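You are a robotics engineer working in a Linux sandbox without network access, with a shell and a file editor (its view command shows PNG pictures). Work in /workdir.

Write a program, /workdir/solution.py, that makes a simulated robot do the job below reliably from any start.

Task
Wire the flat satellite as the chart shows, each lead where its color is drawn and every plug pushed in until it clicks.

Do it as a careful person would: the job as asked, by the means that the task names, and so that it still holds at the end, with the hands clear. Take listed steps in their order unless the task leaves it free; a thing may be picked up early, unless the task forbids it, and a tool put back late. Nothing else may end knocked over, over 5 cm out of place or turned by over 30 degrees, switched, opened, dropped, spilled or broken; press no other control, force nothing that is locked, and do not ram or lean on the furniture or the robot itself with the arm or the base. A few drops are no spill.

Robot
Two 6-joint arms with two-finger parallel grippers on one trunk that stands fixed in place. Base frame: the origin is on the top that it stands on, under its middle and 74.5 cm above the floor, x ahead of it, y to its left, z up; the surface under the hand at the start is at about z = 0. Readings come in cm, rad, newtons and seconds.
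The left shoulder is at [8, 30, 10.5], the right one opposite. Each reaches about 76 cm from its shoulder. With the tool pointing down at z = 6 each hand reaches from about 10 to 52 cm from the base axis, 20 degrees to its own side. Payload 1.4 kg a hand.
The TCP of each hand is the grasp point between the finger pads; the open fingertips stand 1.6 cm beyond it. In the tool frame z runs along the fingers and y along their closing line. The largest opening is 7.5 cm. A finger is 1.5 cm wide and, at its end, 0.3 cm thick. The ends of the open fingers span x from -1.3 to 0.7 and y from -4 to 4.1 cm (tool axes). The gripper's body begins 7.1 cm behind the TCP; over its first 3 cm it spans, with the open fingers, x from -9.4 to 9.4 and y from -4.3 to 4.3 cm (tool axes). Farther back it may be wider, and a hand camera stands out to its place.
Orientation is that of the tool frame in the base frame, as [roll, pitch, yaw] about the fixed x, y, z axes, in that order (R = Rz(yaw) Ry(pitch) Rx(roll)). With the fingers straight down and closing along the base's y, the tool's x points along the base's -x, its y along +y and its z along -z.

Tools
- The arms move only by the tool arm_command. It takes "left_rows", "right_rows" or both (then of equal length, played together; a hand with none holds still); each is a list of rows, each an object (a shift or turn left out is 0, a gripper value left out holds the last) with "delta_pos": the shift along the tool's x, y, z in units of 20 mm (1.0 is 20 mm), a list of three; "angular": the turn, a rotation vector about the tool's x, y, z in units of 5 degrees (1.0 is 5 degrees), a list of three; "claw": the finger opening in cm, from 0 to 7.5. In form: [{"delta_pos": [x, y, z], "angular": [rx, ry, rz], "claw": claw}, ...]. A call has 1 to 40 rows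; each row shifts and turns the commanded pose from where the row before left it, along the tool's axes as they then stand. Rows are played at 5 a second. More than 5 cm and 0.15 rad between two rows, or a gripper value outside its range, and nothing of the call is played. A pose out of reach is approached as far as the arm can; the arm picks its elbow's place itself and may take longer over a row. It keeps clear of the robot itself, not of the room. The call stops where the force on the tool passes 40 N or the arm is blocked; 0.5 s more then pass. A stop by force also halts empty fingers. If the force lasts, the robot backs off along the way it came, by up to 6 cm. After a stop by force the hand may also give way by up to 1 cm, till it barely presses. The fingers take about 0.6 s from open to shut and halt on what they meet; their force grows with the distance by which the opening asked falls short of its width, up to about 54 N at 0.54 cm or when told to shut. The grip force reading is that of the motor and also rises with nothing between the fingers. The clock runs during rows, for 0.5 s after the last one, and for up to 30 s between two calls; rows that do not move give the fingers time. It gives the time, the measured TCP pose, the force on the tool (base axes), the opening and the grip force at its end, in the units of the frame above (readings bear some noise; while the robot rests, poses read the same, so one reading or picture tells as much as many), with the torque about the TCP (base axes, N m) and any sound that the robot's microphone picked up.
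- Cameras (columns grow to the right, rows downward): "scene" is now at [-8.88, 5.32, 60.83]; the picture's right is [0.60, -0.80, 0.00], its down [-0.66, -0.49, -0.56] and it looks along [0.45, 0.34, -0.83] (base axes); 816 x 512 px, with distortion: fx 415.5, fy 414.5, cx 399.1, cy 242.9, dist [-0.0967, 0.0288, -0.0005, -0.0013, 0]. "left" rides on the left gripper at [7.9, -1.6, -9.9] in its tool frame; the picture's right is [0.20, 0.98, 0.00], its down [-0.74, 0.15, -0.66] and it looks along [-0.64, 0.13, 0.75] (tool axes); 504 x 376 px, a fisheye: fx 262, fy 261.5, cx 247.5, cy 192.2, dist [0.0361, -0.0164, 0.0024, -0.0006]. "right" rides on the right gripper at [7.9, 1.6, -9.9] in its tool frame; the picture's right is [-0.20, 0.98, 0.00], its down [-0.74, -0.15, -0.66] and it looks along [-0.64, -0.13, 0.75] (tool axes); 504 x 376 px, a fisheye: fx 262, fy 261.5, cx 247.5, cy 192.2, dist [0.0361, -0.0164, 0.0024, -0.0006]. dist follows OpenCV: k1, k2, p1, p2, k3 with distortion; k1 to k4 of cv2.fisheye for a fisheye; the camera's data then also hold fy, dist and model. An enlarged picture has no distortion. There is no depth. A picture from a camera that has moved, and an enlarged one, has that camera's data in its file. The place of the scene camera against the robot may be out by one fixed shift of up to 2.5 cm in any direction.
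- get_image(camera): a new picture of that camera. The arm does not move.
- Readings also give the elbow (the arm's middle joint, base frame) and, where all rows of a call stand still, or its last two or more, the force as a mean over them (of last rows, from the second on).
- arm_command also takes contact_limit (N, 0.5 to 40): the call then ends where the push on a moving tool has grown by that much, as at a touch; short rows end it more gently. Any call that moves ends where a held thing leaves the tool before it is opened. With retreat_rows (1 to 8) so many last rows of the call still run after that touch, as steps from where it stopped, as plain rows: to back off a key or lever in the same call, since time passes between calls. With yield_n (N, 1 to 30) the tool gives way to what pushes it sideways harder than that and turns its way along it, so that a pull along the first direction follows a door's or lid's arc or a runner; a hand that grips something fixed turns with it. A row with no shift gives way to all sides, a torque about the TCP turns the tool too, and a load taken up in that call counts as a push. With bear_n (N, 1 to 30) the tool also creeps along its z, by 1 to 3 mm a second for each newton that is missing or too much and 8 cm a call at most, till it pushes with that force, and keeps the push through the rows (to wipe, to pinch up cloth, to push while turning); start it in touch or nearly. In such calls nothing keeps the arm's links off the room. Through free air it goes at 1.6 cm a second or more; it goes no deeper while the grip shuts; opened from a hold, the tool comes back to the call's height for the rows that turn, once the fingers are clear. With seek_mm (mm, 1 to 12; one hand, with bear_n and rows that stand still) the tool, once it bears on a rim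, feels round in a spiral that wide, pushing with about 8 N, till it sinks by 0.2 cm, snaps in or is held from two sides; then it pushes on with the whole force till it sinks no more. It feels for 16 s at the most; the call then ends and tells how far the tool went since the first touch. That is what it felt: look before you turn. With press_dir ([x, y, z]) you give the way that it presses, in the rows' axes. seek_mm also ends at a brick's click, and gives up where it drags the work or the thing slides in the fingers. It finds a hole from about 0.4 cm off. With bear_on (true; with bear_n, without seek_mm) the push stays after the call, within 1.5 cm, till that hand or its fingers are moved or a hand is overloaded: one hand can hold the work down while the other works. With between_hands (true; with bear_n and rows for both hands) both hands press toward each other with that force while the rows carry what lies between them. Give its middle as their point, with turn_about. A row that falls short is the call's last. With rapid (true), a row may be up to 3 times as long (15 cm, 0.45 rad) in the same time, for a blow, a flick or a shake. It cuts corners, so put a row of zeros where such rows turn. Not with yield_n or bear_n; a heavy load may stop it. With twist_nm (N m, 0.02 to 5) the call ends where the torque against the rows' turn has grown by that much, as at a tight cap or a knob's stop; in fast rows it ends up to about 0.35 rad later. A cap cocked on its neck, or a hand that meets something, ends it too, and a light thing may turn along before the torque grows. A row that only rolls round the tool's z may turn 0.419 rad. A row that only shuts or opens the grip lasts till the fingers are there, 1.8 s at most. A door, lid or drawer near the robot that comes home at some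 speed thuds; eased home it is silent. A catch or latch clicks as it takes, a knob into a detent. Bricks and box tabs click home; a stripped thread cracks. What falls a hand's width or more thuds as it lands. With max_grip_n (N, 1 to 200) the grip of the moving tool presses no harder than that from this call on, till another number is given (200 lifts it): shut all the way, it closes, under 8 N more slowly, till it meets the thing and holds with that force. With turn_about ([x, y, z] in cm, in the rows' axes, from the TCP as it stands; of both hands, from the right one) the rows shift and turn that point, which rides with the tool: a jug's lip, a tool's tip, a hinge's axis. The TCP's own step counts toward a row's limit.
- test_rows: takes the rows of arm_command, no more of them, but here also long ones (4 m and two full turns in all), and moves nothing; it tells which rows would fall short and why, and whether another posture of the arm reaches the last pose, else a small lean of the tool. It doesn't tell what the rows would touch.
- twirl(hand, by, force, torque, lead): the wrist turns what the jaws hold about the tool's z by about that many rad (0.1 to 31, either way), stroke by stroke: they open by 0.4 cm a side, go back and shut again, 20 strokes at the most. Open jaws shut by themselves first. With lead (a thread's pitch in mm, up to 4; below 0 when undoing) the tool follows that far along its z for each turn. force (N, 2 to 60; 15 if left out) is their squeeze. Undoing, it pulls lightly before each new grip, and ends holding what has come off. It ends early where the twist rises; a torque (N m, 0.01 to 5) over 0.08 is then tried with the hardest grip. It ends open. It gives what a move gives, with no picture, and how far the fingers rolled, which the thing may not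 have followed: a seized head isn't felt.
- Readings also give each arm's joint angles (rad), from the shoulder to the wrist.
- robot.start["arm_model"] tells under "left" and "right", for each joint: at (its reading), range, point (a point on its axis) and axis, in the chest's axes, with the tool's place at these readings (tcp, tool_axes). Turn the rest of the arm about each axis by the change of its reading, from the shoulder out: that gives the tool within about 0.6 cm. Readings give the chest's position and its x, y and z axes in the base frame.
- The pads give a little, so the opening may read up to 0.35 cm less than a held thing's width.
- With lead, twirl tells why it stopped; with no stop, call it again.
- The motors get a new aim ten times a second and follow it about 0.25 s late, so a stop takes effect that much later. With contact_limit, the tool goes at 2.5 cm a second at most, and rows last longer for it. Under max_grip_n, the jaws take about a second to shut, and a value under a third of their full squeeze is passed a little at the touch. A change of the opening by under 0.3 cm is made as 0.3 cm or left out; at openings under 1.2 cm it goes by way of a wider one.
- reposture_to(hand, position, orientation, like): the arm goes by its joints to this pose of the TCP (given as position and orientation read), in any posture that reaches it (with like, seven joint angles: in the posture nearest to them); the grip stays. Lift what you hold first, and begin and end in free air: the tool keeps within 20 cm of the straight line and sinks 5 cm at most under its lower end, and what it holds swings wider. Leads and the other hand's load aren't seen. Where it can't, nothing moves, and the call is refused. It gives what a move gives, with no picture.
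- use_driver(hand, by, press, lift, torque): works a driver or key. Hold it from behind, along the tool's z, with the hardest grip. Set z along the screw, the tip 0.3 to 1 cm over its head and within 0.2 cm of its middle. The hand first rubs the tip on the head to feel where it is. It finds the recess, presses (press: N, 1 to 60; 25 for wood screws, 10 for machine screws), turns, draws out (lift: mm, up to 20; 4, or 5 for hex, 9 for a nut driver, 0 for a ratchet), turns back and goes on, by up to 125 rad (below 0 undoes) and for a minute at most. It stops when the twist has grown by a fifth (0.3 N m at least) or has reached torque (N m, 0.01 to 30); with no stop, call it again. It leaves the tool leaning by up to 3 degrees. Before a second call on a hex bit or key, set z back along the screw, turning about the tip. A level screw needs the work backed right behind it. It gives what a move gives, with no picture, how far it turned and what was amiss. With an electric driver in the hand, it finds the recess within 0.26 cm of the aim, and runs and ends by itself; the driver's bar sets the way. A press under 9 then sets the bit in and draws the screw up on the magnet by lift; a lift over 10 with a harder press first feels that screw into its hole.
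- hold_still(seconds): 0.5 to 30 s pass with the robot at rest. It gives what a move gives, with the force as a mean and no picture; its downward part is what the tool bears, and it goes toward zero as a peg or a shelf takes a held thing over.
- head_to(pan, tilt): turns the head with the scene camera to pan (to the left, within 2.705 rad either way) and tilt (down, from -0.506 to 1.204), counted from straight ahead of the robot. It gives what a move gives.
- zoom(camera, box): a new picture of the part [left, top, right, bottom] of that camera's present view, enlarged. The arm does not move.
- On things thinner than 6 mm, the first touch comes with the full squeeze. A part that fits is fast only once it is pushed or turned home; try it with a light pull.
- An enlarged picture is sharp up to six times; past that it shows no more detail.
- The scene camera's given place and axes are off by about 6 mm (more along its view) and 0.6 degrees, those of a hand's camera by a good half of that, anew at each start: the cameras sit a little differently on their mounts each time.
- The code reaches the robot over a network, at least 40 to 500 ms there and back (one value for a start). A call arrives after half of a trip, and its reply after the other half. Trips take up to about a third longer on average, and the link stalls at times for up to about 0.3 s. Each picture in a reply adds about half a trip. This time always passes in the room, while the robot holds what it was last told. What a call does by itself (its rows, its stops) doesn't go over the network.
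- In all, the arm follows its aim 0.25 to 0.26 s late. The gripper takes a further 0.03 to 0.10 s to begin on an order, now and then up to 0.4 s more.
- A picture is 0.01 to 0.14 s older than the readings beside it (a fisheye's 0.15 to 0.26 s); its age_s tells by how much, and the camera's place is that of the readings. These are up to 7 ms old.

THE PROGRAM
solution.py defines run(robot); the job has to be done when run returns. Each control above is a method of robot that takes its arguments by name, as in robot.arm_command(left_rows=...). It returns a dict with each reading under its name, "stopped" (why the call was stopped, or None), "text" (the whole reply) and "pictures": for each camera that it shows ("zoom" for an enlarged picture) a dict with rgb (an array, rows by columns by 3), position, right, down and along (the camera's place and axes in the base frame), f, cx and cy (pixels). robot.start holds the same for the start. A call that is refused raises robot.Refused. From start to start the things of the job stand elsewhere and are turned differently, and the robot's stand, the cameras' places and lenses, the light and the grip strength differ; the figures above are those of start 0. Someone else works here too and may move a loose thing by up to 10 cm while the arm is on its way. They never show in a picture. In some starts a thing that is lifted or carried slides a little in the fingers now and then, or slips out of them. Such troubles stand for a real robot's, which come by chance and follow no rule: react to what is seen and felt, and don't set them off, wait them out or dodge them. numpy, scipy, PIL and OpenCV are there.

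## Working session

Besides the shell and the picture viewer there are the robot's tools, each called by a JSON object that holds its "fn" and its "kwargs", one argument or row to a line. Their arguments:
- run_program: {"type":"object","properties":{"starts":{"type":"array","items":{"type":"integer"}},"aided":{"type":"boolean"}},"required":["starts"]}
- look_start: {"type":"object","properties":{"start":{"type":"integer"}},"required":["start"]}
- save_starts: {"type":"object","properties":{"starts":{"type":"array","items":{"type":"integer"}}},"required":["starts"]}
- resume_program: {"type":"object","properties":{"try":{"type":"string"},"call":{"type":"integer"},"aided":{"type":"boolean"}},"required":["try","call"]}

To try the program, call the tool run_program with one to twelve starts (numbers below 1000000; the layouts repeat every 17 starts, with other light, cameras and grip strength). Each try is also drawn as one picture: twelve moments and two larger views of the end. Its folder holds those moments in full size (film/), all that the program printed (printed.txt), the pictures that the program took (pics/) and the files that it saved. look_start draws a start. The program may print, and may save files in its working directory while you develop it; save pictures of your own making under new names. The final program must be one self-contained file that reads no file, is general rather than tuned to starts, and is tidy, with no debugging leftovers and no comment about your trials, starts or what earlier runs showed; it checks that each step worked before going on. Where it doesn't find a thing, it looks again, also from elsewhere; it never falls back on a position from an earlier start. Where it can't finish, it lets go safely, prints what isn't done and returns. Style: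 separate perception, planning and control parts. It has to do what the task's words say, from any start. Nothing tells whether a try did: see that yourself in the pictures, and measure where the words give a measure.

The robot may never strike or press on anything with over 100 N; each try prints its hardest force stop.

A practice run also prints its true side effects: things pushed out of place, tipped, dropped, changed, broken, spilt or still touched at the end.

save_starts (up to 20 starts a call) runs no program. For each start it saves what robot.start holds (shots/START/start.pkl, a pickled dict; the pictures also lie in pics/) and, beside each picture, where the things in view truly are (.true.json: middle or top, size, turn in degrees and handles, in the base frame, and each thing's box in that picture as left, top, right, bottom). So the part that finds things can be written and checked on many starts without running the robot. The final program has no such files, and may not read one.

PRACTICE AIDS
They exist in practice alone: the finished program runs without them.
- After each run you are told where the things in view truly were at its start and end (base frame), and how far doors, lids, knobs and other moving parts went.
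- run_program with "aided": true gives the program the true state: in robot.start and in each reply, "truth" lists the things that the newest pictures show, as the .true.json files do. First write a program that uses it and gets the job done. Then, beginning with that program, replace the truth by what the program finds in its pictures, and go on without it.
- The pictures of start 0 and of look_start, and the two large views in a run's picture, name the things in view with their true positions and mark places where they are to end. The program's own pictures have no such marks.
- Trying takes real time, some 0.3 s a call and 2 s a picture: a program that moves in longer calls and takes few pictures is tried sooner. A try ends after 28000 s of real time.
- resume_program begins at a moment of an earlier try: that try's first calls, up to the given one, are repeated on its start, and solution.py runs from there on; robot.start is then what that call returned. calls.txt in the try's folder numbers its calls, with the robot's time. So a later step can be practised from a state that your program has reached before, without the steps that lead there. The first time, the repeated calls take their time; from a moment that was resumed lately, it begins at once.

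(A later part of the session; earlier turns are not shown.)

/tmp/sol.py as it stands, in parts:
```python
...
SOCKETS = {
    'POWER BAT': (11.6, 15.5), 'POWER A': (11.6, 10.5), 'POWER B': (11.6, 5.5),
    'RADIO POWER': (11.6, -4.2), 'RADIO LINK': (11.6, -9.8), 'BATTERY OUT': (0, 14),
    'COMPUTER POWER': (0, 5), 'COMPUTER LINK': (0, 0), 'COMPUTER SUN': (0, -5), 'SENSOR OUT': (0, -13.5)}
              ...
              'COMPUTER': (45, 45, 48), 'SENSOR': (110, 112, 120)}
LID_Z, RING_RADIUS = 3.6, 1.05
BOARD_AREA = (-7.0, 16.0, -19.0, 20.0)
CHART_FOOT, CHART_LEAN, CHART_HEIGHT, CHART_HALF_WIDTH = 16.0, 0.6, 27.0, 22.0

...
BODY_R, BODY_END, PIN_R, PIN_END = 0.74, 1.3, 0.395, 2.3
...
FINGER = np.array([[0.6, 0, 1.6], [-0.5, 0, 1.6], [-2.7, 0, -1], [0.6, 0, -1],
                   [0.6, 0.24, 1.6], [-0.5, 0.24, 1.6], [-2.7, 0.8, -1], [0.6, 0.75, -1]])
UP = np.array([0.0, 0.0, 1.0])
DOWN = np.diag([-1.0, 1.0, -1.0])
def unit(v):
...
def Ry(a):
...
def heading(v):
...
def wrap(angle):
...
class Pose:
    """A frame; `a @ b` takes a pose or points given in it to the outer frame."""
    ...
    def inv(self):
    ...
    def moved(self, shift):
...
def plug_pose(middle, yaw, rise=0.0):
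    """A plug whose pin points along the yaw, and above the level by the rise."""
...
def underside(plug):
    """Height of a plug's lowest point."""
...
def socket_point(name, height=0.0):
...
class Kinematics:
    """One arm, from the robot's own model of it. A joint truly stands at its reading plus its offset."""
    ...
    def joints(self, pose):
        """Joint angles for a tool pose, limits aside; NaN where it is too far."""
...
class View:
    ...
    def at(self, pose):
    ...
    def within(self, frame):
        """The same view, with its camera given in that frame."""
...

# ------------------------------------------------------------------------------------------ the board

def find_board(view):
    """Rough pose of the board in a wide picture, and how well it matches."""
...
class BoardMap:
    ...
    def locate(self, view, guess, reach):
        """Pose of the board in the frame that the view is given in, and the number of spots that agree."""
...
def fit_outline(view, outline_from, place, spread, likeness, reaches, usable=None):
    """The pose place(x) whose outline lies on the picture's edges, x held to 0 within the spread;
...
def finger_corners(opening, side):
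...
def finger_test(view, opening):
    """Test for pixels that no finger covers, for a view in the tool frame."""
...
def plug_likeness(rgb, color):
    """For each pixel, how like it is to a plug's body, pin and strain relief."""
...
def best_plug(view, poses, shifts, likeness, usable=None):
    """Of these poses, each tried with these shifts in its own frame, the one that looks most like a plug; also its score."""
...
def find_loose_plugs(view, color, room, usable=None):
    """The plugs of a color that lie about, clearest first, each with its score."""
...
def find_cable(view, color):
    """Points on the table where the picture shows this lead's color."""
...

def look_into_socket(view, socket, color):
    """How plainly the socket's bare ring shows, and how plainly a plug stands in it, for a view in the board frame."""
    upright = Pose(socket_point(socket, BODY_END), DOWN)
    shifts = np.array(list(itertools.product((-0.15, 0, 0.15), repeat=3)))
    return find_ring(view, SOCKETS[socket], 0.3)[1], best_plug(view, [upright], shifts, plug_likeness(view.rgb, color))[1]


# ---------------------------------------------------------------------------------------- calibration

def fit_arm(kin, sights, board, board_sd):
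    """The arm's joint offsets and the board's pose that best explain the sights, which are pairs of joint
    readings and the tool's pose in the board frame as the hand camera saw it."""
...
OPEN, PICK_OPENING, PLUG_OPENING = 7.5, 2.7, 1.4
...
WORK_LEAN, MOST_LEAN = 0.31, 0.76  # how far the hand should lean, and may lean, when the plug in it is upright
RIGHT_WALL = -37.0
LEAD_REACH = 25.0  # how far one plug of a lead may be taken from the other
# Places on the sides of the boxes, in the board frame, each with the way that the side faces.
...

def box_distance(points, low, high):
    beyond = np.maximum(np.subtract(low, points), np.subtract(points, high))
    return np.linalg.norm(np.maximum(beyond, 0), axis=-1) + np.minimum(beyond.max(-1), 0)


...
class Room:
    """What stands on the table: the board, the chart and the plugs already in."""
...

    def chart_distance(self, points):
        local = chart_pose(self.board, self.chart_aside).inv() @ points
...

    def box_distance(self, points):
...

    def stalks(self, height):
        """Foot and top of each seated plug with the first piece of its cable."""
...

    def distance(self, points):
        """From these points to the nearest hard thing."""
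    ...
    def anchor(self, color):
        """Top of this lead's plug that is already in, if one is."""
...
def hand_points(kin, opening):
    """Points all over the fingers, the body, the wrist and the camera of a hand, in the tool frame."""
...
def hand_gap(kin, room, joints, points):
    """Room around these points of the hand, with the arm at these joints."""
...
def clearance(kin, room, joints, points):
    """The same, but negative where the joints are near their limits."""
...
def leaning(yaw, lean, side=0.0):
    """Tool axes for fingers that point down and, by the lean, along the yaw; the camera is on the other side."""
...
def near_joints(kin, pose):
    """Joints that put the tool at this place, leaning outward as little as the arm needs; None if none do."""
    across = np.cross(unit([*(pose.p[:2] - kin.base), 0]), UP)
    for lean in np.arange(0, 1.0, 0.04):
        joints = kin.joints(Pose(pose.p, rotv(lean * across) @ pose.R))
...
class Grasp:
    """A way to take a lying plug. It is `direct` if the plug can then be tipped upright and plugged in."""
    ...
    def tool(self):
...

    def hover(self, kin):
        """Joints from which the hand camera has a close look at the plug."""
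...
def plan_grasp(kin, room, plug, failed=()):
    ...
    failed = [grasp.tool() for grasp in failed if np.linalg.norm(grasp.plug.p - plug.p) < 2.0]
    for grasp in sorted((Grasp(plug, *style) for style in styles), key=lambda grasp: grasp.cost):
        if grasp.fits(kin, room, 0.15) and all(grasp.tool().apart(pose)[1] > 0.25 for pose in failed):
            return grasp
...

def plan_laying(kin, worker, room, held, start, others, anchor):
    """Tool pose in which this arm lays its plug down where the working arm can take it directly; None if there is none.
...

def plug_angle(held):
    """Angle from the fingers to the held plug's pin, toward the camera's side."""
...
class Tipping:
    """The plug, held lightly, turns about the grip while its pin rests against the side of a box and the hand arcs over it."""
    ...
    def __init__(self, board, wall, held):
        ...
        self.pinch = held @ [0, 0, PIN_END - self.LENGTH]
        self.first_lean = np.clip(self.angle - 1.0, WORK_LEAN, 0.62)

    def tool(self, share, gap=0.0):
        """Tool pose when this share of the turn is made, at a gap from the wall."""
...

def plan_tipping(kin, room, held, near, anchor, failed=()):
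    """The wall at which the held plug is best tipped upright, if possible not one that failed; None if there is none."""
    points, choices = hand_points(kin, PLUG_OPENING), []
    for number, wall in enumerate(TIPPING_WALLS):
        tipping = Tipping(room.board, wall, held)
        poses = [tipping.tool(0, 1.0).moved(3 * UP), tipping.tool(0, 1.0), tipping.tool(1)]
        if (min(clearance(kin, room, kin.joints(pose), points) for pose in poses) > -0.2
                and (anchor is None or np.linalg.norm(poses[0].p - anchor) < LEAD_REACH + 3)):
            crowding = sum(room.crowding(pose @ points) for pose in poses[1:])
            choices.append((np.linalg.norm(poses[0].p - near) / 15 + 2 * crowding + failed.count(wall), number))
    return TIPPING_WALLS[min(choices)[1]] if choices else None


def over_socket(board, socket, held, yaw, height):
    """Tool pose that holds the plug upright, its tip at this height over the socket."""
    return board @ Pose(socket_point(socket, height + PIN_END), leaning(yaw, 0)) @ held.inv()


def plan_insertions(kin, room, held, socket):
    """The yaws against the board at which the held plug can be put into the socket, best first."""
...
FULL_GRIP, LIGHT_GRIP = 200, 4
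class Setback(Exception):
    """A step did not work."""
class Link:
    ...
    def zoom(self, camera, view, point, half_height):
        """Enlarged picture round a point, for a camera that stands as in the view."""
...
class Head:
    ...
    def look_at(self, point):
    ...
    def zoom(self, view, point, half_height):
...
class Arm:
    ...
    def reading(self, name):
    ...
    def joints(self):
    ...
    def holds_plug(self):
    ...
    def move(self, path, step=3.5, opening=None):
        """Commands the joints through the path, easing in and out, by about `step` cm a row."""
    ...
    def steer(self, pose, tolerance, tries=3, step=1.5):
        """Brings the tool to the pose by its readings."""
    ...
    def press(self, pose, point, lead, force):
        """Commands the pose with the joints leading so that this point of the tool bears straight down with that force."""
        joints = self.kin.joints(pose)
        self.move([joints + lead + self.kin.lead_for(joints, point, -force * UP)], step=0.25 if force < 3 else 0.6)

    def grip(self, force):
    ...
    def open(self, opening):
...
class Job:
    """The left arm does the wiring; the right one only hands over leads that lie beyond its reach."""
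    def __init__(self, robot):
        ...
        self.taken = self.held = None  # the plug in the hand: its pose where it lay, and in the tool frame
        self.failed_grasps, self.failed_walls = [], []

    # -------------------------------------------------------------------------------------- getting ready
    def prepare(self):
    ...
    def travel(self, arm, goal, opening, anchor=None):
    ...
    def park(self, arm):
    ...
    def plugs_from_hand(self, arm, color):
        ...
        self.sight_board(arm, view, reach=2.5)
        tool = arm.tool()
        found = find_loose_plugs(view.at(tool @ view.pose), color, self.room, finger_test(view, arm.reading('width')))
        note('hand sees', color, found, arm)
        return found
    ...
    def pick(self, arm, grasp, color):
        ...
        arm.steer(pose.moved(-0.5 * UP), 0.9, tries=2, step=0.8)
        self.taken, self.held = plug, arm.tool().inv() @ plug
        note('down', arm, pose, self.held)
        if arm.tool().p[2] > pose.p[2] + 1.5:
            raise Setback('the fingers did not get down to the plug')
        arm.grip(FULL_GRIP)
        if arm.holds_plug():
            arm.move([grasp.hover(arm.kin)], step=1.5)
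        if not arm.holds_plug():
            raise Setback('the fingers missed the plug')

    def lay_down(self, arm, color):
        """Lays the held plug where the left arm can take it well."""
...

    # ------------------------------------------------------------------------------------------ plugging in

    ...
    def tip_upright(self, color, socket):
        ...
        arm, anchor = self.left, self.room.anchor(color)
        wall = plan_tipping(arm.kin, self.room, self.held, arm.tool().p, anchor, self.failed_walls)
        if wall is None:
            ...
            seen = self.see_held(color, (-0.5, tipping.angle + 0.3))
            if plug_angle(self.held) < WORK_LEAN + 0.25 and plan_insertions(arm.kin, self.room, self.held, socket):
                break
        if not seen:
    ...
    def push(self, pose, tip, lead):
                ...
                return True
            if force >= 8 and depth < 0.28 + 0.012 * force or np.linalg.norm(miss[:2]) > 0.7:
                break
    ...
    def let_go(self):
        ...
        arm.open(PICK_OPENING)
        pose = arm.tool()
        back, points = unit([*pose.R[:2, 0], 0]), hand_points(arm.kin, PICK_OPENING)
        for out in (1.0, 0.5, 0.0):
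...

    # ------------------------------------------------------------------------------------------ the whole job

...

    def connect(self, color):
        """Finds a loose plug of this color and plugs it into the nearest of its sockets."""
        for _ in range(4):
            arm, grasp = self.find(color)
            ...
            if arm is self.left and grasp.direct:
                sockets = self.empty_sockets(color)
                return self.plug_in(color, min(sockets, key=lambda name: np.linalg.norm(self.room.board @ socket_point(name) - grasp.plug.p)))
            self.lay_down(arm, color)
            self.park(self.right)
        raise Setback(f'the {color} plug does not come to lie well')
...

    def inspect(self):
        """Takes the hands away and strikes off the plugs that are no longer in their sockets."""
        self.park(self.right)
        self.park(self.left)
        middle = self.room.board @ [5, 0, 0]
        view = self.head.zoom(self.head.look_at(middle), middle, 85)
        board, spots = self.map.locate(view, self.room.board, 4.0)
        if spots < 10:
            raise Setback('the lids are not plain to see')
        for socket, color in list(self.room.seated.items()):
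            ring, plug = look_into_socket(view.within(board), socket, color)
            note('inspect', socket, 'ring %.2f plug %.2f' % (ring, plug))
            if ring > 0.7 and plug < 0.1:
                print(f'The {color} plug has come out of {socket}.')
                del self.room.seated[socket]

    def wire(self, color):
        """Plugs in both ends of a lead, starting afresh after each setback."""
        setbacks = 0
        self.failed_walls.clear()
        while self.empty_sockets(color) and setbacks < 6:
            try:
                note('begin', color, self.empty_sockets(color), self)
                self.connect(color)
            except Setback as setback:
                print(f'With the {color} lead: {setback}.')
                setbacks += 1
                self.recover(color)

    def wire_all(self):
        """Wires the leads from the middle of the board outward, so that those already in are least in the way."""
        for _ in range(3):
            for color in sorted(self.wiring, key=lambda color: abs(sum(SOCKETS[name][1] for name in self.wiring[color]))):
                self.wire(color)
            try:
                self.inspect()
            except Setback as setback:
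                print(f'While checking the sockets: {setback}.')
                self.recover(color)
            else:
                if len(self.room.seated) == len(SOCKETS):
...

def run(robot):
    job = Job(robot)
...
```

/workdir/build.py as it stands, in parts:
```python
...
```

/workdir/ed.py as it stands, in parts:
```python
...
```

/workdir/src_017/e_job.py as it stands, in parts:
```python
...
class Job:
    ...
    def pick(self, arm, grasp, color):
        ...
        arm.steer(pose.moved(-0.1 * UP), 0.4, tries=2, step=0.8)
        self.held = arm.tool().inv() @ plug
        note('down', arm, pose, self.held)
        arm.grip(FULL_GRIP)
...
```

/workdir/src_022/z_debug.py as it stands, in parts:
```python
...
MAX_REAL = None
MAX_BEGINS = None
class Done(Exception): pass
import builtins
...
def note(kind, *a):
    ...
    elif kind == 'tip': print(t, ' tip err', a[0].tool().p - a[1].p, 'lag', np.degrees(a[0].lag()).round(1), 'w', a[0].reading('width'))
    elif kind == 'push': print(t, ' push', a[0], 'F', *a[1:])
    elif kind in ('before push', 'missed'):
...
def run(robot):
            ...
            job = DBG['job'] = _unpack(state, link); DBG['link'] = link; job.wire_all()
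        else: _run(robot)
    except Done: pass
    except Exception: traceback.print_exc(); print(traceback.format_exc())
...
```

```bash
cd /workdir && cat > /tmp/e1.py <<'E'
from ed import *
# ---- geometry
sub(A,"LID_Z, RING_RADIUS = 3.6, 1.05\n","LID_Z, RING_RADIUS = 3.6, 1.05\nPLATE, PLATE_Z = (-6.4, 15.5, -18.4, 19.4), 0.6\n")
# ---- perception
block(B,"def look_into_socket","\n\n# ------",'''def look_into_socket(view, socket, color):
    """How far the plug in this socket stands proud of its seat, for a view in the board frame; None if none is there."""
    likeness = plug_likeness(view.rgb, color) * np.float32([1, 0, 1])
    shifts = np.array(list(itertools.product((-0.1, 0, 0.1), (-0.1, 0, 0.1), np.arange(-0.8, 0.11, 0.1))))
    first, score = best_plug(view, [Pose(socket_point(socket, BODY_END), DOWN)], shifts, likeness)
    if score < 0:
        return None
    plug, _ = fit_outline(view, plug_outline, lambda x: Pose(socket_point(socket, first.p[2]) + x, DOWN),
                          np.array([0.03, 0.03, 0.3]), likeness, (0.2, 0.12, 0.08))
    return plug.p[2] - BODY_END
''')
# ---- planning
block(C,"LEAD_REACH =","\n\ndef box_distance",'''STANDING_GRIP = Pose([0.0, 0.0, 1.3], Ry(WORK_LEAN))  # how a plug that stands in a socket is taken, in the tool frame
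LEAD_REACH = 25.0  # how far one plug of a lead may be taken from the other
HANGING_HEIGHT = 33.0  # height of the hand at which a lead held by one plug just touches the table
# Places on the sides of the boxes, in the board frame, each with the way that the side faces.
TIPPING_WALLS = [(-3.5, 18.2, np.pi / 2), (0.5, 18.2, np.pi / 2), (8.4, 18.2, np.pi / 2), (-5.0, 12.0, np.pi),
                 (-3.5, -17.0, -np.pi / 2), (0.5, -17.0, -np.pi / 2), (8.4, -13.0, -np.pi / 2), (-5.0, -12.0, np.pi), (2.4, -15.3, 0.0)]
''')
sub(C,"    def stalks(self, height):",'''    def plate_distance(self, points):
        return box_distance(self.board.inv() @ points, [*PLATE[::2], -2 * LID_Z], [*PLATE[1::2], PLATE_Z - LID_Z])

    def side(self, point):
        """1 on the left half of the board and beyond, -1 on the right."""
        return 1 if (self.board.inv() @ point)[1] > 0 else -1

    def stalks(self, height):''')
sub(C,"np.arange(0, 1.0, 0.04)","np.arange(0, 1.4, 0.04)")
sub(C,'''    def hover(self, kin):''','''    def on_plate(self, room):
        """How much a fingertip would be held up by the plate under the boxes."""
        tips = np.concatenate([finger_corners(opening, k)[[0, 1, 4, 5]] for opening in (PLUG_OPENING, PICK_OPENING) for k in (-1, 1)])
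        return max(0.0, 0.1 - room.plate_distance(self.tool() @ tips).min())

    def hover(self, kin):''')
sub(C,'''    for grasp in sorted((Grasp(plug, *style) for style in styles), key=lambda grasp: grasp.cost):
''','''    grasps = [Grasp(plug, *style) for style in styles]
    if room.plate_distance(plug.p) < 3.5:
        for grasp in grasps:
            grasp.cost += 8 * grasp.on_plate(room)
    for grasp in sorted(grasps, key=lambda grasp: grasp.cost):
''')
block(C,"def plan_laying","def plug_angle",'''def lying_places(worker, room, socket, others, former):
    """Poses in which a plug lies clear of the boxes and of the `others`, which are points on other leads, within its lead's
    reach of the socket and handy for the working arm. The best come first; those like its `former` pose are preferred."""
    choices, points = [], hand_points(worker, PICK_OPENING)
    for x, y in itertools.product(np.arange(-17, 20, 2.5), np.arange(-34, 40, 2.5)):
        spot = room.board @ [x, y, BODY_R - LID_Z]
        inward, trailing = worker.base - spot[:2], (spot - room.board @ socket_point(socket))[:2]
        if room.distance(spot[None]) > 5.5 and np.linalg.norm(trailing) < LEAD_REACH - 1:
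            cost = (np.linalg.norm(spot - former.p) / 12 + abs(np.linalg.norm(inward) - 28) / 8 + abs(np.linalg.norm(trailing) - 19) / 4
                    - 0.4 * np.linalg.norm(others - spot, axis=1).min(initial=5))
            ways = np.array([heading(inward), heading(trailing), heading(former.R[:, 2])])
            choices += [(cost + wrap(yaw - ways) ** 2 @ [0.7, 0.9, 0.1], tuple(spot), yaw) for yaw in np.arange(0, 2 * np.pi, 0.2)]
    for _, spot, yaw in sorted(choices):
        taking = worker.joints(Grasp(plug_pose(spot, yaw), True).tool())
        if abs(taking[5]) < 1.6 and clearance(worker, room, taking, points) > 2.0:
            yield plug_pose(spot, yaw)


def plan_laying(kin, room, held, places):
    """Tool pose in which this arm lays its plug, held in that pose, on the first of the places that it can; None if it cannot."""
    axis = held.R[:, 2]
    forward, points = axis[0] > 0, hand_points(kin, PICK_OPENING)
    level = np.arctan2(-axis[2], axis[0]) if forward else np.arctan2(axis[2], -axis[0])
    for place, tilt in ((place, tilt) for place in places for tilt in (0, 0.2, -0.2, 0.4, -0.4, 0.8, 1.2)):
        R = leaning(heading(place.R[:, 2]) + np.pi * forward, np.clip(level + tilt, -0.6, 0.6))
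        pose = Pose(place.p - R @ held.p, R)
        pose = pose.moved((0.2 - min((pose @ points)[:, 2].min(), underside(pose @ held))) * UP)
        if clearance(kin, room, kin.joints(pose), points) > 1.0 and near_joints(kin, pose.moved(4 * UP)) is not None:
            return pose
    return None


def plan_drawing_out(kin, room, tail, top, places):
    """Joints that lift a lead by one plug to the height `top`, where it hangs free over the place where its tail lay,
    and then trail it out so that its tail comes to lie on the first of the places that it can; also that place."""
    points = hand_points(kin, PLUG_OPENING)

    def above(point, height):
        azimuth, out = heading(point[:2] - kin.base), np.clip(np.linalg.norm(point[:2] - kin.base) - 3, 17, 54)
        return near_joints(kin, Pose([*(kin.base + out * np.array([np.cos(azimuth), np.sin(azimuth)])), height], leaning(azimuth, 0)))

    def free(path):
        return [joints for joints in path if joints is not None and hand_gap(kin, room, joints, points) > 1.0]

    lifting = free([above(tail, height) for height in (22, 30, top)])
    for place in places:
        trailing = [above(place.p - along * place.R[:, 2], height) for along, height in ((0, top), (0, HANGING_HEIGHT), (12, 23))]
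        if lifting and len(free(trailing)) == 3:
            return lifting + trailing, place
    return None, None


''')
sub(C,"self.first_lean = np.clip(self.angle - 1.0, WORK_LEAN, 0.62)","self.first_lean = np.clip(self.angle - 1.0, WORK_LEAN, wall[3])")
block(C,"def plan_tipping","def over_socket",'''def plan_tipping(kin, room, held, near, anchor, failed=()):
    """The wall on the same side of the board as the point `near` at which the held plug is best tipped upright, with the way to
    come at it and the most that the hand may lean there; if possible not one that failed. None if there is none."""
    points, choices = hand_points(kin, PLUG_OPENING), []
    walls = [wall for wall in TIPPING_WALLS if wall[1] * room.side(near) > 0]
    for (x, y, facing), skew, lean in itertools.product(walls, (0, -0.25, 0.25), (0.62, 0.46, WORK_LEAN)):
        wall = (x, y, facing + skew, lean)
        tipping = Tipping(room.board, wall, held)
        poses = [tipping.tool(0, 1.0).moved(3 * UP), tipping.tool(0, 1.0), tipping.tool(1)]
        gap = min(clearance(kin, room, kin.joints(pose), points) for pose in poses)
        if gap > -0.2 and (anchor is None or np.linalg.norm(poses[0].p - anchor) < LEAD_REACH + 3):
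            awkward = 5 * max(0.0, tipping.angle - tipping.first_lean - 1.0) + 3 * abs(skew) + max(0.0, 0.5 - gap) - 0.01 * lean
            crowding = sum(room.crowding(pose @ points) for pose in poses[1:])
            choices.append((np.linalg.norm(poses[0].p - near) / 20 + 2 * crowding + awkward + 0.7 * [wall[:2] for wall in failed].count((x, y)), wall))
    return min(choices)[1] if choices else None


''')
open(C,'a').write('''

def plan_retreat(kin, room, pose):
    """Joints that draw the open fingers off a standing plug and its cable, from this tool pose."""
    back, points = unit([*pose.R[:2, 0], 0]), hand_points(kin, PICK_OPENING)
    for out in (1.0, 0.5, 0.0):
        path = [near_joints(kin, pose.moved(out * far * back + up * UP)) for far, up in ((1, 2.5), (3, 6))]
        if all(joints is not None and hand_gap(kin, room, joints, points) > 0.3 for joints in path):
            break
    return [joints for joints in path if joints is not None]
''')
# ---- job
sub(E,"        self.failed_grasps, self.failed_walls = [], []\n","        self.failed_grasps, self.failed_walls, self.hand_views = [], [], []\n")
sub(E,'''        tool = arm.tool()
        found = find_loose_plugs(view.at(tool @ view.pose), color, self.room, finger_test(view, arm.reading('width')))
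''','''        self.hand_views = [view.at(arm.tool() @ view.pose), *self.hand_views[:1]]
        found = find_loose_plugs(self.hand_views[0], color, self.room, finger_test(view, arm.reading('width')))
''')
sub(E,'''            raise Setback('the fingers did not get down to the plug')
''','''            raise Setback('the fingers did not get down to the plug')
        if arm.reading('force')[2] > 12:
            arm.press(arm.tool(), FINGER[0], np.zeros(6), 4.0)
''')
block(E,"    def lay_down","    # ------------------------------------------------------------------------------------------ plugging in",'''    def other_loose_leads(self, color):
        return [other for other in self.wiring if other != color and self.room.anchor(other) is None]

    def lying_places(self, color, socket):
        """Good places for a loose plug of this lead, given the socket that its other plug is in or goes to."""
        others = [find_cable(view, other) for view in (self.first_view, *self.hand_views) for other in self.other_loose_leads(color)]
        return lying_places(self.left.kin, self.room, socket, np.concatenate([np.empty((0, 3)), *others]), self.taken)

    def lay_down(self, arm, color):
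        """Lays the held plug where the left arm can take it well."""
        socket = next((socket for socket in self.wiring[color] if socket in self.room.seated), None) or self.next_socket(color)
        pose = plan_laying(arm.kin, self.room, self.held, self.lying_places(color, socket))
        if pose is None:
            raise Setback('there is no place to lay the plug')
        note('lay', pose.p, np.degrees(heading((pose @ self.held).R[:, 2])))
        above = near_joints(arm.kin, pose.moved(4 * UP))
        self.travel(arm, above, PLUG_OPENING, self.room.anchor(color))
        arm.steer(pose, 0.4, tries=2)
        arm.open(PICK_OPENING)
        arm.move([above])
        self.loose[color] = [pose @ self.held]

    def draw_out(self, color, socket, tail, top):
        """Lifts the lead by the held plug till it hangs free of all others, and lays its tail within reach of the socket."""
        path, place = plan_drawing_out(self.left.kin, self.room, tail, top, self.lying_places(color, socket))
        if path is not None:
            note('draw out', tail, place.p, np.degrees(heading(place.R[:, 2])))
            self.travel(self.left, path[0], PLUG_OPENING)
            self.left.move(path[1:-2], step=2.2)
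            note('look', self, color)
            self.left.move(path[-2:], step=2.0)
            note('look', self, color)
            self.loose[color] = [place]

''')
sub(E,"wall = plan_tipping(arm.kin, self.room, self.held, arm.tool().p, anchor, self.failed_walls)","wall = plan_tipping(arm.kin, self.room, self.held, self.taken.p, anchor, self.failed_walls)")
sub(E,'''            if plug_angle(self.held) < WORK_LEAN + 0.25 and plan_insertions(arm.kin, self.room, self.held, socket):
''','''            enough = WORK_LEAN + (0.25 if plug_angle(self.held) < tipping.angle - 0.08 else 0.35)
            if plug_angle(self.held) < enough and plan_insertions(arm.kin, self.room, self.held, socket):
''')
sub(E,"depth < 0.28 + 0.012 * force or","depth < np.interp(force, (8, 12, 32), (0.27, 0.42, 0.66)) or")
block(E,"        pose = arm.tool()\n        back, points","    # ------------------------------------------------------------------------------------------ the whole job",'''        arm.move(plan_retreat(arm.kin, self.room, arm.tool()), step=2.0)

    # ------------------------------------------------------------------------------ plugs that stand in sockets

    def take_standing(self, socket):
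        """Grips the plug that stands in this socket."""
        arm, room = self.left, self.room.without(socket)
        yaws = plan_insertions(arm.kin, room, STANDING_GRIP, socket)
        if not yaws:
            raise Setback(f'the hand cannot get at {socket}')
        self.travel(arm, plan_retreat(arm.kin, room, over_socket(room.board, socket, STANDING_GRIP, yaws[0], -1.0))[-1], PICK_OPENING + 1)
        pose = over_socket(self.sight_socket(), socket, STANDING_GRIP, yaws[0], -1.0)
        arm.steer(arm.kin.pose(plan_retreat(arm.kin, room, pose)[0]), 0.4, tries=2)
        arm.steer(pose, 0.2)
        arm.grip(FULL_GRIP)
        note('standing', arm.tool().p - pose.p, arm.reading('width'), arm.reading('force'))
        if not arm.holds_plug():
            self.let_go()
            raise Setback(f'the fingers missed the plug in {socket}')
        self.held, arm.heard = STANDING_GRIP, ''

    def press_home(self, socket):
        """Pushes a plug that stands proud of its seat all the way in."""
        arm = self.left
        self.take_standing(socket)
        try:
            for force in (6, 12, 18, 24):
                arm.press(arm.tool(), self.held @ [0, 0, PIN_END], np.zeros(6), force)
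                note('press home', arm.tool().p, arm.reading('force'), arm.heard)
        finally:
            self.let_go()

    def lay_anew(self, color):
        """Frees a lead whose loose plug cannot be got at: pulls its other plug, draws the lead out and plugs that in again."""
        arm, socket = self.left, next(socket for socket in self.wiring[color] if socket in self.room.seated)
        self.take_standing(socket)
        start, self.room = arm.tool(), self.room.without(socket)
        self.taken = start @ self.held
        for force in (5, 9, 13, 17, 21, 25):
            arm.press(arm.tool(), self.held @ [0, 0, PIN_END], np.zeros(6), -force)
            note('pull', arm.tool().p - start.p, arm.reading('force'), arm.heard)
            if arm.tool().p[2] > start.p[2] + 1.2:
                break
        arm.move([arm.kin.joints(start.moved(3 * UP))], step=1.0)
        socket = self.next_socket(color)
        self.draw_out(color, socket, self.taken.p, HANGING_HEIGHT + 14)
        self.plug_in(color, socket)

''')
sub(C,"    def chart_distance(self, points):",'''    def without(self, socket):
        other = copy.copy(self)
        other.seated = {name: color for name, color in self.seated.items() if name != socket}
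        return other

    def chart_distance(self, points):''')
sub(C,"step=0.25","step=0.25") if False else None
sub(D,"step=0.25 if force < 3 else 0.6","step=0.25 if abs(force) < 3 else 0.6")
sub(E,'''    def connect(self, color):
        """Finds a loose plug of this color and plugs it into the nearest of its sockets."""
''','''    def next_socket(self, color):
        """The lead's empty socket that is farthest out on the side where the held plug lay."""
        return max(self.empty_sockets(color), key=lambda socket: self.room.side(self.taken.p) * SOCKETS[socket][1])

    def connect(self, color):
        """Finds a loose plug of this color and plugs it in."""
''')
block(E,"                sockets = self.empty_sockets(color)\n","            self.lay_down(arm, color)\n            self.park",'''                socket, tail = self.next_socket(color), self.loose[color][0].p
                if self.room.anchor(color) is None and any(np.linalg.norm(self.expected_place(other) - tail) < 38 for other in self.other_loose_leads(color)):
                    self.draw_out(color, socket, tail, HANGING_HEIGHT + 6)
                return self.plug_in(color, socket)
''')
block(E,"    def inspect(self):","def run(robot):",'''    def inspect(self):
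        """Takes the hands away, strikes off the plugs that are no longer in their sockets and gives those that stand proud."""
        self.park(self.right)
        self.park(self.left)
        middle = self.room.board @ [5, 0, 0]
        view = self.head.zoom(self.head.look_at(middle), middle, 85)
        board, spots = self.map.locate(view, self.room.board, 4.0)
        if spots < 10:
            raise Setback('the lids are not plain to see')
        heights = {socket: look_into_socket(view.within(board), socket, color) for socket, color in self.room.seated.items()}
        note('inspect', {socket: height and round(height, 2) for socket, height in heights.items()})
        for socket in [socket for socket, height in heights.items() if height is None]:
            print(f'The {self.room.seated[socket]} plug has come out of {socket}.')
            self.room = self.room.without(socket)
        return [socket for socket in self.room.seated if heights[socket] > 0.1]

    def attempt(self, color, step, *arguments):
        """Does a step on this lead and tells whether it worked; if not, leaves the hands empty and free."""
        try:
            note('begin', color, self.empty_sockets(color), self)
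            step(*arguments)
            return True
        except Setback as setback:
            print(f'With the {color} lead: {setback}.')
            self.recover(color)
            return False

    def wire(self, color):
        """Plugs in both ends of a lead, starting afresh after each setback."""
        setbacks, empty_handed = 0, 0
        self.failed_walls.clear()
        while self.empty_sockets(color) and setbacks < 7:
            self.taken = None
            stuck = empty_handed >= 2 and self.room.anchor(color) is not None
            setbacks += not self.attempt(color, self.lay_anew if stuck else self.connect, color)
            empty_handed = empty_handed + 1 if self.taken is None and not stuck else 0

    def wire_all(self):
        """Wires the leads from the middle of the board outward, so that those already in are least in the way."""
        pressed, proud = [], list(SOCKETS)
        for _ in range(5):
            for color in sorted(self.wiring, key=lambda color: abs(sum(SOCKETS[name][1] for name in self.wiring[color]))):
                self.wire(color)
            try:
                proud = [socket for socket in self.inspect() if pressed.count(socket) < 2]
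            except Setback as setback:
                print(f'While checking the sockets: {setback}.')
                self.recover(color)
                continue
            if not proud and len(self.room.seated) == len(SOCKETS):
                return print('All leads are plugged in.')
            for socket in proud:
                self.attempt(self.room.seated[socket], self.press_home, socket)
            pressed += proud
        self.park(self.left)
        raise Setback('not seen to be home: ' + ', '.join(socket for socket in SOCKETS if socket in proud or socket not in self.room.seated))


''')
sub(E,'''        self.taken, self.held = plug, arm.tool().inv() @ plug
''','''        self.held = arm.tool().inv() @ plug
''')
sub(E,'''        if arm.holds_plug():
            arm.move([grasp.hover(arm.kin)], step=1.5)
''','''        if arm.holds_plug():
            self.taken = plug
            arm.move([grasp.hover(arm.kin)], step=1.5)
''')
sub(Z,"    elif kind == 'push':",'''    elif kind == 'look':
        if LOOK:
            job = a[0]; job.head.look_at(job.left.tool().p * [1, 1, 0] + [0, 0, 14])
            print(t, 'look', job.left.tool().p, [(x['name'][0], x['centre'], x['yaw'] - 90, x['tilt']) for x in DBG['truth'] if x['name'].endswith('plug') and x['tilt'] > 5 or x['name'] == a[1] + ' plug'])
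    elif kind == 'push':''')
sub(Z,"MAX_BEGINS = None","MAX_BEGINS = None\nLOOK = None")
E
python3 /tmp/e1.py && python3 build.py && cd dev && cat > chk2.py <<'E'
from load import *
st=shot(0); kin=Kinematics(st['arm_model']['left'],np.array(st['chest position']))
boards=pickle.load(open('boards.pkl','rb'))
W={'yellow':['POWER B','RADIO POWER'],'blue':['RADIO LINK','COMPUTER LINK'],'orange':['POWER A','COMPUTER POWER'],'green':['SENSOR OUT','COMPUTER SUN'],'red':['POWER BAT','BATTERY OUT']}
for s in map(int,sys.argv[1:]):
    b=Pose(boards[s][0],boards[s][1]); room=Room(b); print('==',s,b.p)
    for color,socks in W.items():
        ts=[t for t in things(s) if t['name']==color+' plug']
        if not ts: continue
        plug=plug_pose(ts[0]['centre'],np.radians(ts[0]['yaw']-90)); t0=time.time()
        path,place=plan_drawing_out(kin,room,plug.p,39,lying_places(kin,room,socks[0],np.empty((0,3)),plug))
        o=f"{color} {place and (b.inv()@place.p)[:2]} {place and round(np.degrees(heading(place.R[:,2]))%360)} n{path and len(path)} {time.time()-t0:.1f}s"
        for sock in socks:
            for th in (78,95):
                t0=time.time(); w=plan_tipping(kin,room,Pose([0.9,0,1.3],Ry(np.radians(th))),plug.p,room.anchor(color))
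                o+=' | '+('%g,%g,%.0f,%.2f'%(w[0],w[1],np.degrees(w[2]),w[3]) if w else 'NONE')
            room.seated[sock]=color
        print(o,'%.1fs'%(time.time()-t0))
E
python3 chk2.py 4 7 0 11 1
```

```text
== 4 [19.67 19.    3.6 ]
yellow [ 8. 26.] 160 n6 0.1s | -3.5,18.2,90,0.62 | -3.5,18.2,90,0.62 | -3.5,18.2,90,0.62 | -3.5,18.2,90,0.62 0.0s
blue [ -2. -24.] 172 n6 0.1s | -3.5,-17,-90,0.62 | -3.5,-17,-90,0.62 | -3.5,-17,-90,0.62 | -3.5,-17,-90,0.62 0.1s
orange [ 0.5 26. ] 172 n6 0.1s | -3.5,18.2,90,0.62 | -3.5,18.2,90,0.62 | -3.5,18.2,90,0.62 | -3.5,18.2,90,0.62 0.1s
green [-17.   -6.5] 138 n6 0.2s | -3.5,-17,-90,0.62 | -3.5,-17,-90,0.62 | -3.5,-17,-90,0.31 | -5,-12,180,0.46 0.1s
red [ 0.5 31. ] 172 n6 0.1s | 0.5,18.2,104,0.62 | 0.5,18.2,104,0.62 | 0.5,18.2,104,0.62 | 0.5,18.2,104,0.62 0.1s
== 7 [23.  20.   3.6]
yellow [ 5.5 26. ] 160 n6 0.1s | -3.5,18.2,90,0.62 | -3.5,18.2,90,0.62 | -3.5,18.2,90,0.62 | -3.5,18.2,90,0.62 0.0s
blue [ -2. -24.] 172 n6 0.1s | -3.5,-17,-90,0.62 | -3.5,-17,-90,0.62 | -3.5,-17,-90,0.62 | -3.5,-17,-90,0.62 0.1s
orange [ 0.5 26. ] 172 n6 0.1s | -3.5,18.2,90,0.62 | -3.5,18.2,90,0.62 | -3.5,18.2,90,0.62 | -3.5,18.2,90,0.62 0.1s
green [-17.  -11.5] 149 n6 0.1s | -3.5,-17,-90,0.62 | -3.5,-17,-90,0.62 | -3.5,-17,-90,0.31 | -5,-12,194,0.46 0.1s
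red [ 0.5 31. ] 172 n6 0.1s | 0.5,18.2,104,0.62 | 0.5,18.2,104,0.62 | 0.5,18.2,104,0.62 | 0.5,18.2,104,0.62 0.1s
== 0 [25.67 19.33  3.6 ]
yellow [ 3. 26.] 160 n6 0.1s | -3.5,18.2,90,0.62 | -3.5,18.2,90,0.62 | -3.5,18.2,90,0.62 | -3.5,18.2,90,0.62 0.0s
blue [ -2. -24.] 172 n6 0.1s | 0.5,-17,-90,0.62 | 0.5,-17,-90,0.62 | 0.5,-17,-90,0.62 | 0.5,-17,-90,0.62 0.1s
orange [ 0.5 26. ] 160 n6 0.1s | -3.5,18.2,90,0.62 | -3.5,18.2,90,0.62 | -3.5,18.2,90,0.62 | -3.5,18.2,90,0.62 0.1s
green [-17.  -16.5] 149 n6 0.1s | -3.5,-17,-90,0.62 | -3.5,-17,-90,0.62 | -3.5,-17,-90,0.31 | -3.5,-17,-90,0.62 0.1s
red [-2.  28.5] 172 n6 0.1s | 0.5,18.2,104,0.62 | 0.5,18.2,104,0.62 | 0.5,18.2,104,0.62 | 0.5,18.2,104,0.62 0.1s
== 11 [29.   17.67  3.6 ]
yellow [ 3. 26.] 149 n6 0.1s | -3.5,18.2,90,0.62 | -3.5,18.2,90,0.62 | -3.5,18.2,90,0.62 | -3.5,18.2,90,0.62 0.1s
blue [-12. -14.] 115 n6 0.1s | -3.5,-17,-90,0.62 | -3.5,-17,-90,0.62 | -3.5,-17,-90,0.62 | -3.5,-17,-90,0.62 0.1s
orange [ 0.5 26. ] 160 n6 0.1s | 0.5,18.2,90,0.62 | 0.5,18.2,90,0.62 | 0.5,18.2,90,0.62 | 0.5,18.2,90,0.62 0.1s
green [-17. -14.] 149 n6 0.1s | -3.5,-17,-90,0.62 | -3.5,-17,-90,0.62 | -3.5,-17,-90,0.31 | -3.5,-17,-90,0.62 0.1s
red [-4.5 26. ] 172 n6 0.1s | 0.5,18.2,104,0.62 | 0.5,18.2,104,0.62 | 0.5,18.2,104,0.62 | 0.5,18.2,104,0.62 0.1s
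== 1 [35.67 20.    3.6 ]
yellow [ 0.5 26. ] 160 n6 0.1s | -3.5,18.2,90,0.62 | -3.5,18.2,90,0.62 | -3.5,18.2,90,0.62 | -3.5,18.2,90,0.62 0.1s
blue [ -2. -24.] 183 n6 0.1s | 0.5,-17,-90,0.62 | 0.5,-17,-90,0.62 | 0.5,-17,-90,0.62 | 0.5,-17,-90,0.62 0.1s
orange [ 0.5 26. ] 160 n6 0.1s | 0.5,18.2,90,0.62 | 0.5,18.2,90,0.62 | 0.5,18.2,90,0.62 | 0.5,18.2,90,0.62 0.1s
green [-17. -14.] 149 n6 0.1s | -3.5,-17,-90,0.62 | -3.5,-17,-90,0.62 | -3.5,-17,-90,0.31 | -3.5,-17,-90,0.62 0.1s
red [-7.  23.5] 183 n6 0.1s | 0.5,18.2,104,0.62 | 0.5,18.2,104,0.62 | 0.5,18.2,104,0.62 | 0.5,18.2,104,0.62 0.1s
```

```bash
cd /workdir && cat > /tmp/e2.py <<'E'
from ed import *
sub(E,"        self.held = arm.tool().inv() @ plug\n","        self.held = arm.tool().inv() @ plug\n")
sub(E,'''        arm.grip(FULL_GRIP)
        if arm.holds_plug():
            self.taken = plug
            arm.move([grasp.hover(arm.kin)], step=1.5)
        if not arm.holds_plug():
''','''        self.taken = plug
        arm.grip(FULL_GRIP)
        if arm.holds_plug():
            arm.move([grasp.hover(arm.kin)], step=1.5)
        if not arm.holds_plug():
            self.taken = None
''')
sub(E,"                if arm.holds_plug():\n                    arm.grip(FULL_GRIP)","                if arm.holds_plug() and self.taken is not None:\n                    arm.grip(FULL_GRIP)")
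sub(E,"            self.taken = None\n            stuck","            stuck")
sub(E,"        try:\n            note('begin'","        self.taken = None\n        try:\n            note('begin'")
sub(Z,"        else: _run(robot)\n","""        elif SCRIPT:
            job = Job(robot); job.prepare(); globals()[SCRIPT](job)
        else: _run(robot)
""")
sub(Z,"LOOK = None","LOOK = None\nSCRIPT = None")
open(Z,'a').write('''
def t_orange(job):
    job.attempt('orange', job.connect, 'orange')
    if job.room.anchor('orange') is not None: job.attempt('orange', job.lay_anew, 'orange')
    job.wire('orange')
    job.attempt('orange', job.press_home, 'COMPUTER POWER')
    job.plugs_from_hand(job.left, 'red')
    job.inspect()
''')
E
python3 /tmp/e2.py && python3 build.py LOOK=1 "SCRIPT='t_orange'"
```

```text
(no output)
```

{"fn": "run_program", "kwargs": {
  "starts": [0,7,9,13],
  "aided": true
}}

```text
start 0: the program ran to its end; ended at 285 s after 152 calls; force stops 0; side effects: none; picture: runs/024_start0/film.png
truly, at the start (base frame, cm): red lead middle [23.2, 46.8, 0.5]; red plug middle [13.0, 46.2, 0.7], turned -74.0 degrees; red plug middle [14.3, 42.3, 0.7], turned -75.0 degrees; orange lead middle [25.8, 48.6, 0.4]; orange plug middle [17.7, 55.0, 0.8], turned -115.0 degrees; orange plug middle [16.3, 51.0, 0.8], turned -119.0 degrees; yellow lead middle [16.1, 63.6, 0.3]; yellow plug middle [6.8, 59.7, 0.8], turned -55.0 degrees; yellow plug middle [9.2, 56.2, 0.8], turned -55.0 degrees; blue lead middle [34.5, -13.8, 0.3]; blue plug middle [24.5, -12.9, 0.8], turned -83.0 degrees; blue plug middle [24.9, -17.0, 0.8], turned -83.0 degrees; green lead middle [24.6, -6.9, 0.3]; green plug middle [14.4, -6.7, 0.8], turned -79.0 degrees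; green plug middle [15.2, -10.8, 0.8], turned -79.0 degrees; wiring chart middle [50.8, 19.3, 13.3], turned -91.0 degrees
truly, at the end (base frame, cm): red lead middle [16.5, 54.6, 0.3]; red plug middle [15.3, 44.3, 0.8], turned -18.0 degrees; orange lead middle [31.2, 31.0, 6.3]; orange plug middle [23.4, 24.5, 4.9], turned -147.0 degrees; orange plug middle [35.0, 30.0, 4.9], turned -100.0 degrees; yellow lead middle [16.1, 63.6, 0.3]; yellow plug middle [6.8, 59.7, 0.8], turned -55.0 degrees; yellow plug middle [9.2, 56.2, 0.8], turned -55.0 degrees; blue lead middle [34.5, -13.8, 0.3]; blue plug middle [24.5, -12.9, 0.8], turned -83.0 degrees; blue plug middle [24.9, -17.0, 0.8], turned -83.0 degrees; green lead middle [24.6, -6.9, 0.3]; green plug middle [14.4, -6.7, 0.8], turned -79.0 degrees; green plug middle [15.2, -10.8, 0.8], turned -79.0 degrees
END seated 2 real 616

start 7: the program ran to its end; ended at 309 s after 161 calls; force stops 0; side effects: none; picture: runs/024_start7/film.png
truly, at the start (base frame, cm): red lead middle [34.4, 48.2, 0.3]; red plug middle [24.3, 47.3, 0.8], turned -72.0 degrees; red plug middle [25.6, 43.4, 0.8], turned -73.0 degrees; orange lead middle [19.8, 48.0, 0.3]; orange plug middle [10.8, 52.7, 0.8], turned -105.0 degrees; orange plug middle [9.7, 48.7, 0.8], turned -105.0 degrees; yellow lead middle [15.7, 64.3, 0.3]; yellow plug middle [5.6, 62.9, 0.8], turned -70.0 degrees; yellow plug middle [7.1, 59.0, 0.8], turned -70.0 degrees; blue lead middle [21.0, -6.0, 0.3]; blue plug middle [11.0, -4.6, 0.8], turned -86.0 degrees; blue plug middle [11.3, -8.8, 0.8], turned -86.0 degrees; green lead middle [15.5, 3.4, 0.5]; green plug middle [7.2, 8.9, 0.8], turned -80.0 degrees; green plug middle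 [7.9, 4.8, 0.8], turned -80.0 degrees; wiring chart middle [52.6, 19.9, 13.3], turned -88.0 degrees
truly, at the end (base frame, cm): red lead middle [27.1, 53.9, 0.3]; red plug middle [14.4, 56.6, 0.8], turned -89.0 degrees; red plug middle [24.8, 41.9, 0.8], turned -32.0 degrees; orange lead middle [30.9, 31.4, 6.8]; orange plug middle [23.4, 24.5, 4.9], turned -73.0 degrees; orange plug middle [35.0, 30.0, 4.9], turned -78.0 degrees; yellow lead middle [15.6, 64.3, 0.3]; yellow plug middle [5.6, 62.9, 0.8], turned -70.0 degrees; yellow plug middle [7.0, 59.1, 0.7], turned -71.0 degrees; blue lead middle [21.0, -6.0, 0.3]; blue plug middle [11.0, -4.6, 0.8], turned -86.0 degrees; blue plug middle [11.3, -8.8, 0.8], turned -86.0 degrees; green lead middle [15.5, 3.4, 0.5]; green plug middle [7.2, 8.9, 0.8], turned -80.0 degrees; green plug middle [7.9, 4.8, 0.8], turned -80.0 degrees
END seated 2 real 686

start 9: the program ran to its end; ended at 286 s after 164 calls; force stops 0; side effects: none; picture: runs/024_start9/film.png
truly, at the start (base frame, cm): red lead middle [32.6, 49.6, 0.5]; red plug middle [22.5, 48.8, 0.8], turned -74.0 degrees; red plug middle [23.7, 44.7, 0.7], turned -73.0 degrees; orange lead middle [23.8, 50.0, 0.3]; orange plug middle [13.7, 51.3, 0.8], turned -85.0 degrees; orange plug middle [14.1, 47.1, 0.8], turned -85.0 degrees; yellow lead middle [23.3, 59.6, 0.3]; yellow plug middle [13.2, 59.7, 0.8], turned -79.0 degrees; yellow plug middle [14.1, 55.6, 0.8], turned -79.0 degrees; blue lead middle [31.6, -23.0, 0.3]; blue plug middle [23.1, -17.5, 0.8], turned -111.0 degrees; blue plug middle [21.6, -21.4, 0.8], turned -111.0 degrees; green lead middle [19.4, -0.6, 0.3]; green plug middle [9.1, -0.1, 0.8], turned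 -55.0 degrees; green plug middle [11.5, -3.5, 0.8], turned -55.0 degrees; wiring chart middle [50.5, 20.2, 13.3], turned -90.0 degrees
truly, at the end (base frame, cm): red lead middle [23.6, 52.7, 0.5]; red plug middle [17.2, 44.4, 0.8], turned -21.0 degrees; red plug middle [25.4, 42.0, 0.8], turned -6.0 degrees; orange lead middle [30.6, 30.9, 6.3]; orange plug middle [35.0, 30.0, 4.9], turned -78.0 degrees; orange plug middle [23.4, 24.5, 4.9], turned 83.0 degrees; yellow lead middle [23.3, 59.6, 0.3]; yellow plug middle [13.2, 59.7, 0.8], turned -79.0 degrees; yellow plug middle [14.1, 55.6, 0.8], turned -79.0 degrees; blue lead middle [31.6, -23.0, 0.3]; blue plug middle [23.1, -17.5, 0.8], turned -111.0 degrees; blue plug middle [21.6, -21.4, 0.8], turned -111.0 degrees; green lead middle [19.4, -0.6, 0.3]; green plug middle [9.1, -0.1, 0.8], turned -55.0 degrees; green plug middle [11.5, -3.5, 0.8], turned -55.0 degrees
END seated 2 real 675

start 13: the program ran to its end; ended at 310 s after 158 calls; force stops 0; side effects: none; picture: runs/024_start13/film.png
truly, at the start (base frame, cm): red lead middle [24.3, 50.3, 0.4]; red plug middle [14.6, 47.7, 0.7], turned -65.0 degrees; orange lead middle [26.9, 51.6, 0.5]; orange plug middle [18.0, 56.3, 0.7], turned -106.0 degrees; orange plug middle [16.6, 52.0, 0.7], turned -102.0 degrees; yellow lead middle [43.8, 63.8, 0.3]; yellow plug middle [34.3, 67.1, 0.8], turned -97.0 degrees; yellow plug middle [33.8, 63.0, 0.8], turned -97.0 degrees; blue lead middle [45.1, -11.1, 0.3]; blue plug middle [36.1, -5.9, 0.8], turned -96.0 degrees; blue plug middle [35.7, -10.1, 0.8], turned -96.0 degrees; green lead middle [25.7, -4.8, 0.3]; green plug middle [15.6, -4.0, 0.8], turned -83.0 degrees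; green plug middle [16.1, -8.2, 0.8], turned -83.0 degrees; wiring chart middle [56.9, 11.1, 13.3], turned -87.0 degrees
truly, at the end (base frame, cm): red lead middle [24.3, 50.3, 0.3]; red plug middle [16.4, 44.0, 0.8], turned -64.0 degrees; orange lead middle [35.7, 30.7, 6.4]; orange plug middle [28.4, 24.5, 4.9], turned -157.0 degrees; orange plug middle [40.0, 30.0, 4.9], turned -100.0 degrees; yellow lead middle [43.8, 63.8, 0.3]; yellow plug middle [34.3, 67.1, 0.8], turned -97.0 degrees; yellow plug middle [33.8, 63.0, 0.8], turned -97.0 degrees; blue lead middle [45.1, -11.1, 0.3]; blue plug middle [36.1, -5.9, 0.8], turned -96.0 degrees; blue plug middle [35.7, -10.1, 0.8], turned -96.0 degrees; green lead middle [25.7, -4.8, 0.3]; green plug middle [15.6, -4.0, 0.8], turned -83.0 degrees; green plug middle [16.1, -8.2, 0.8], turned -83.0 degrees
END seated 2 real 670
```

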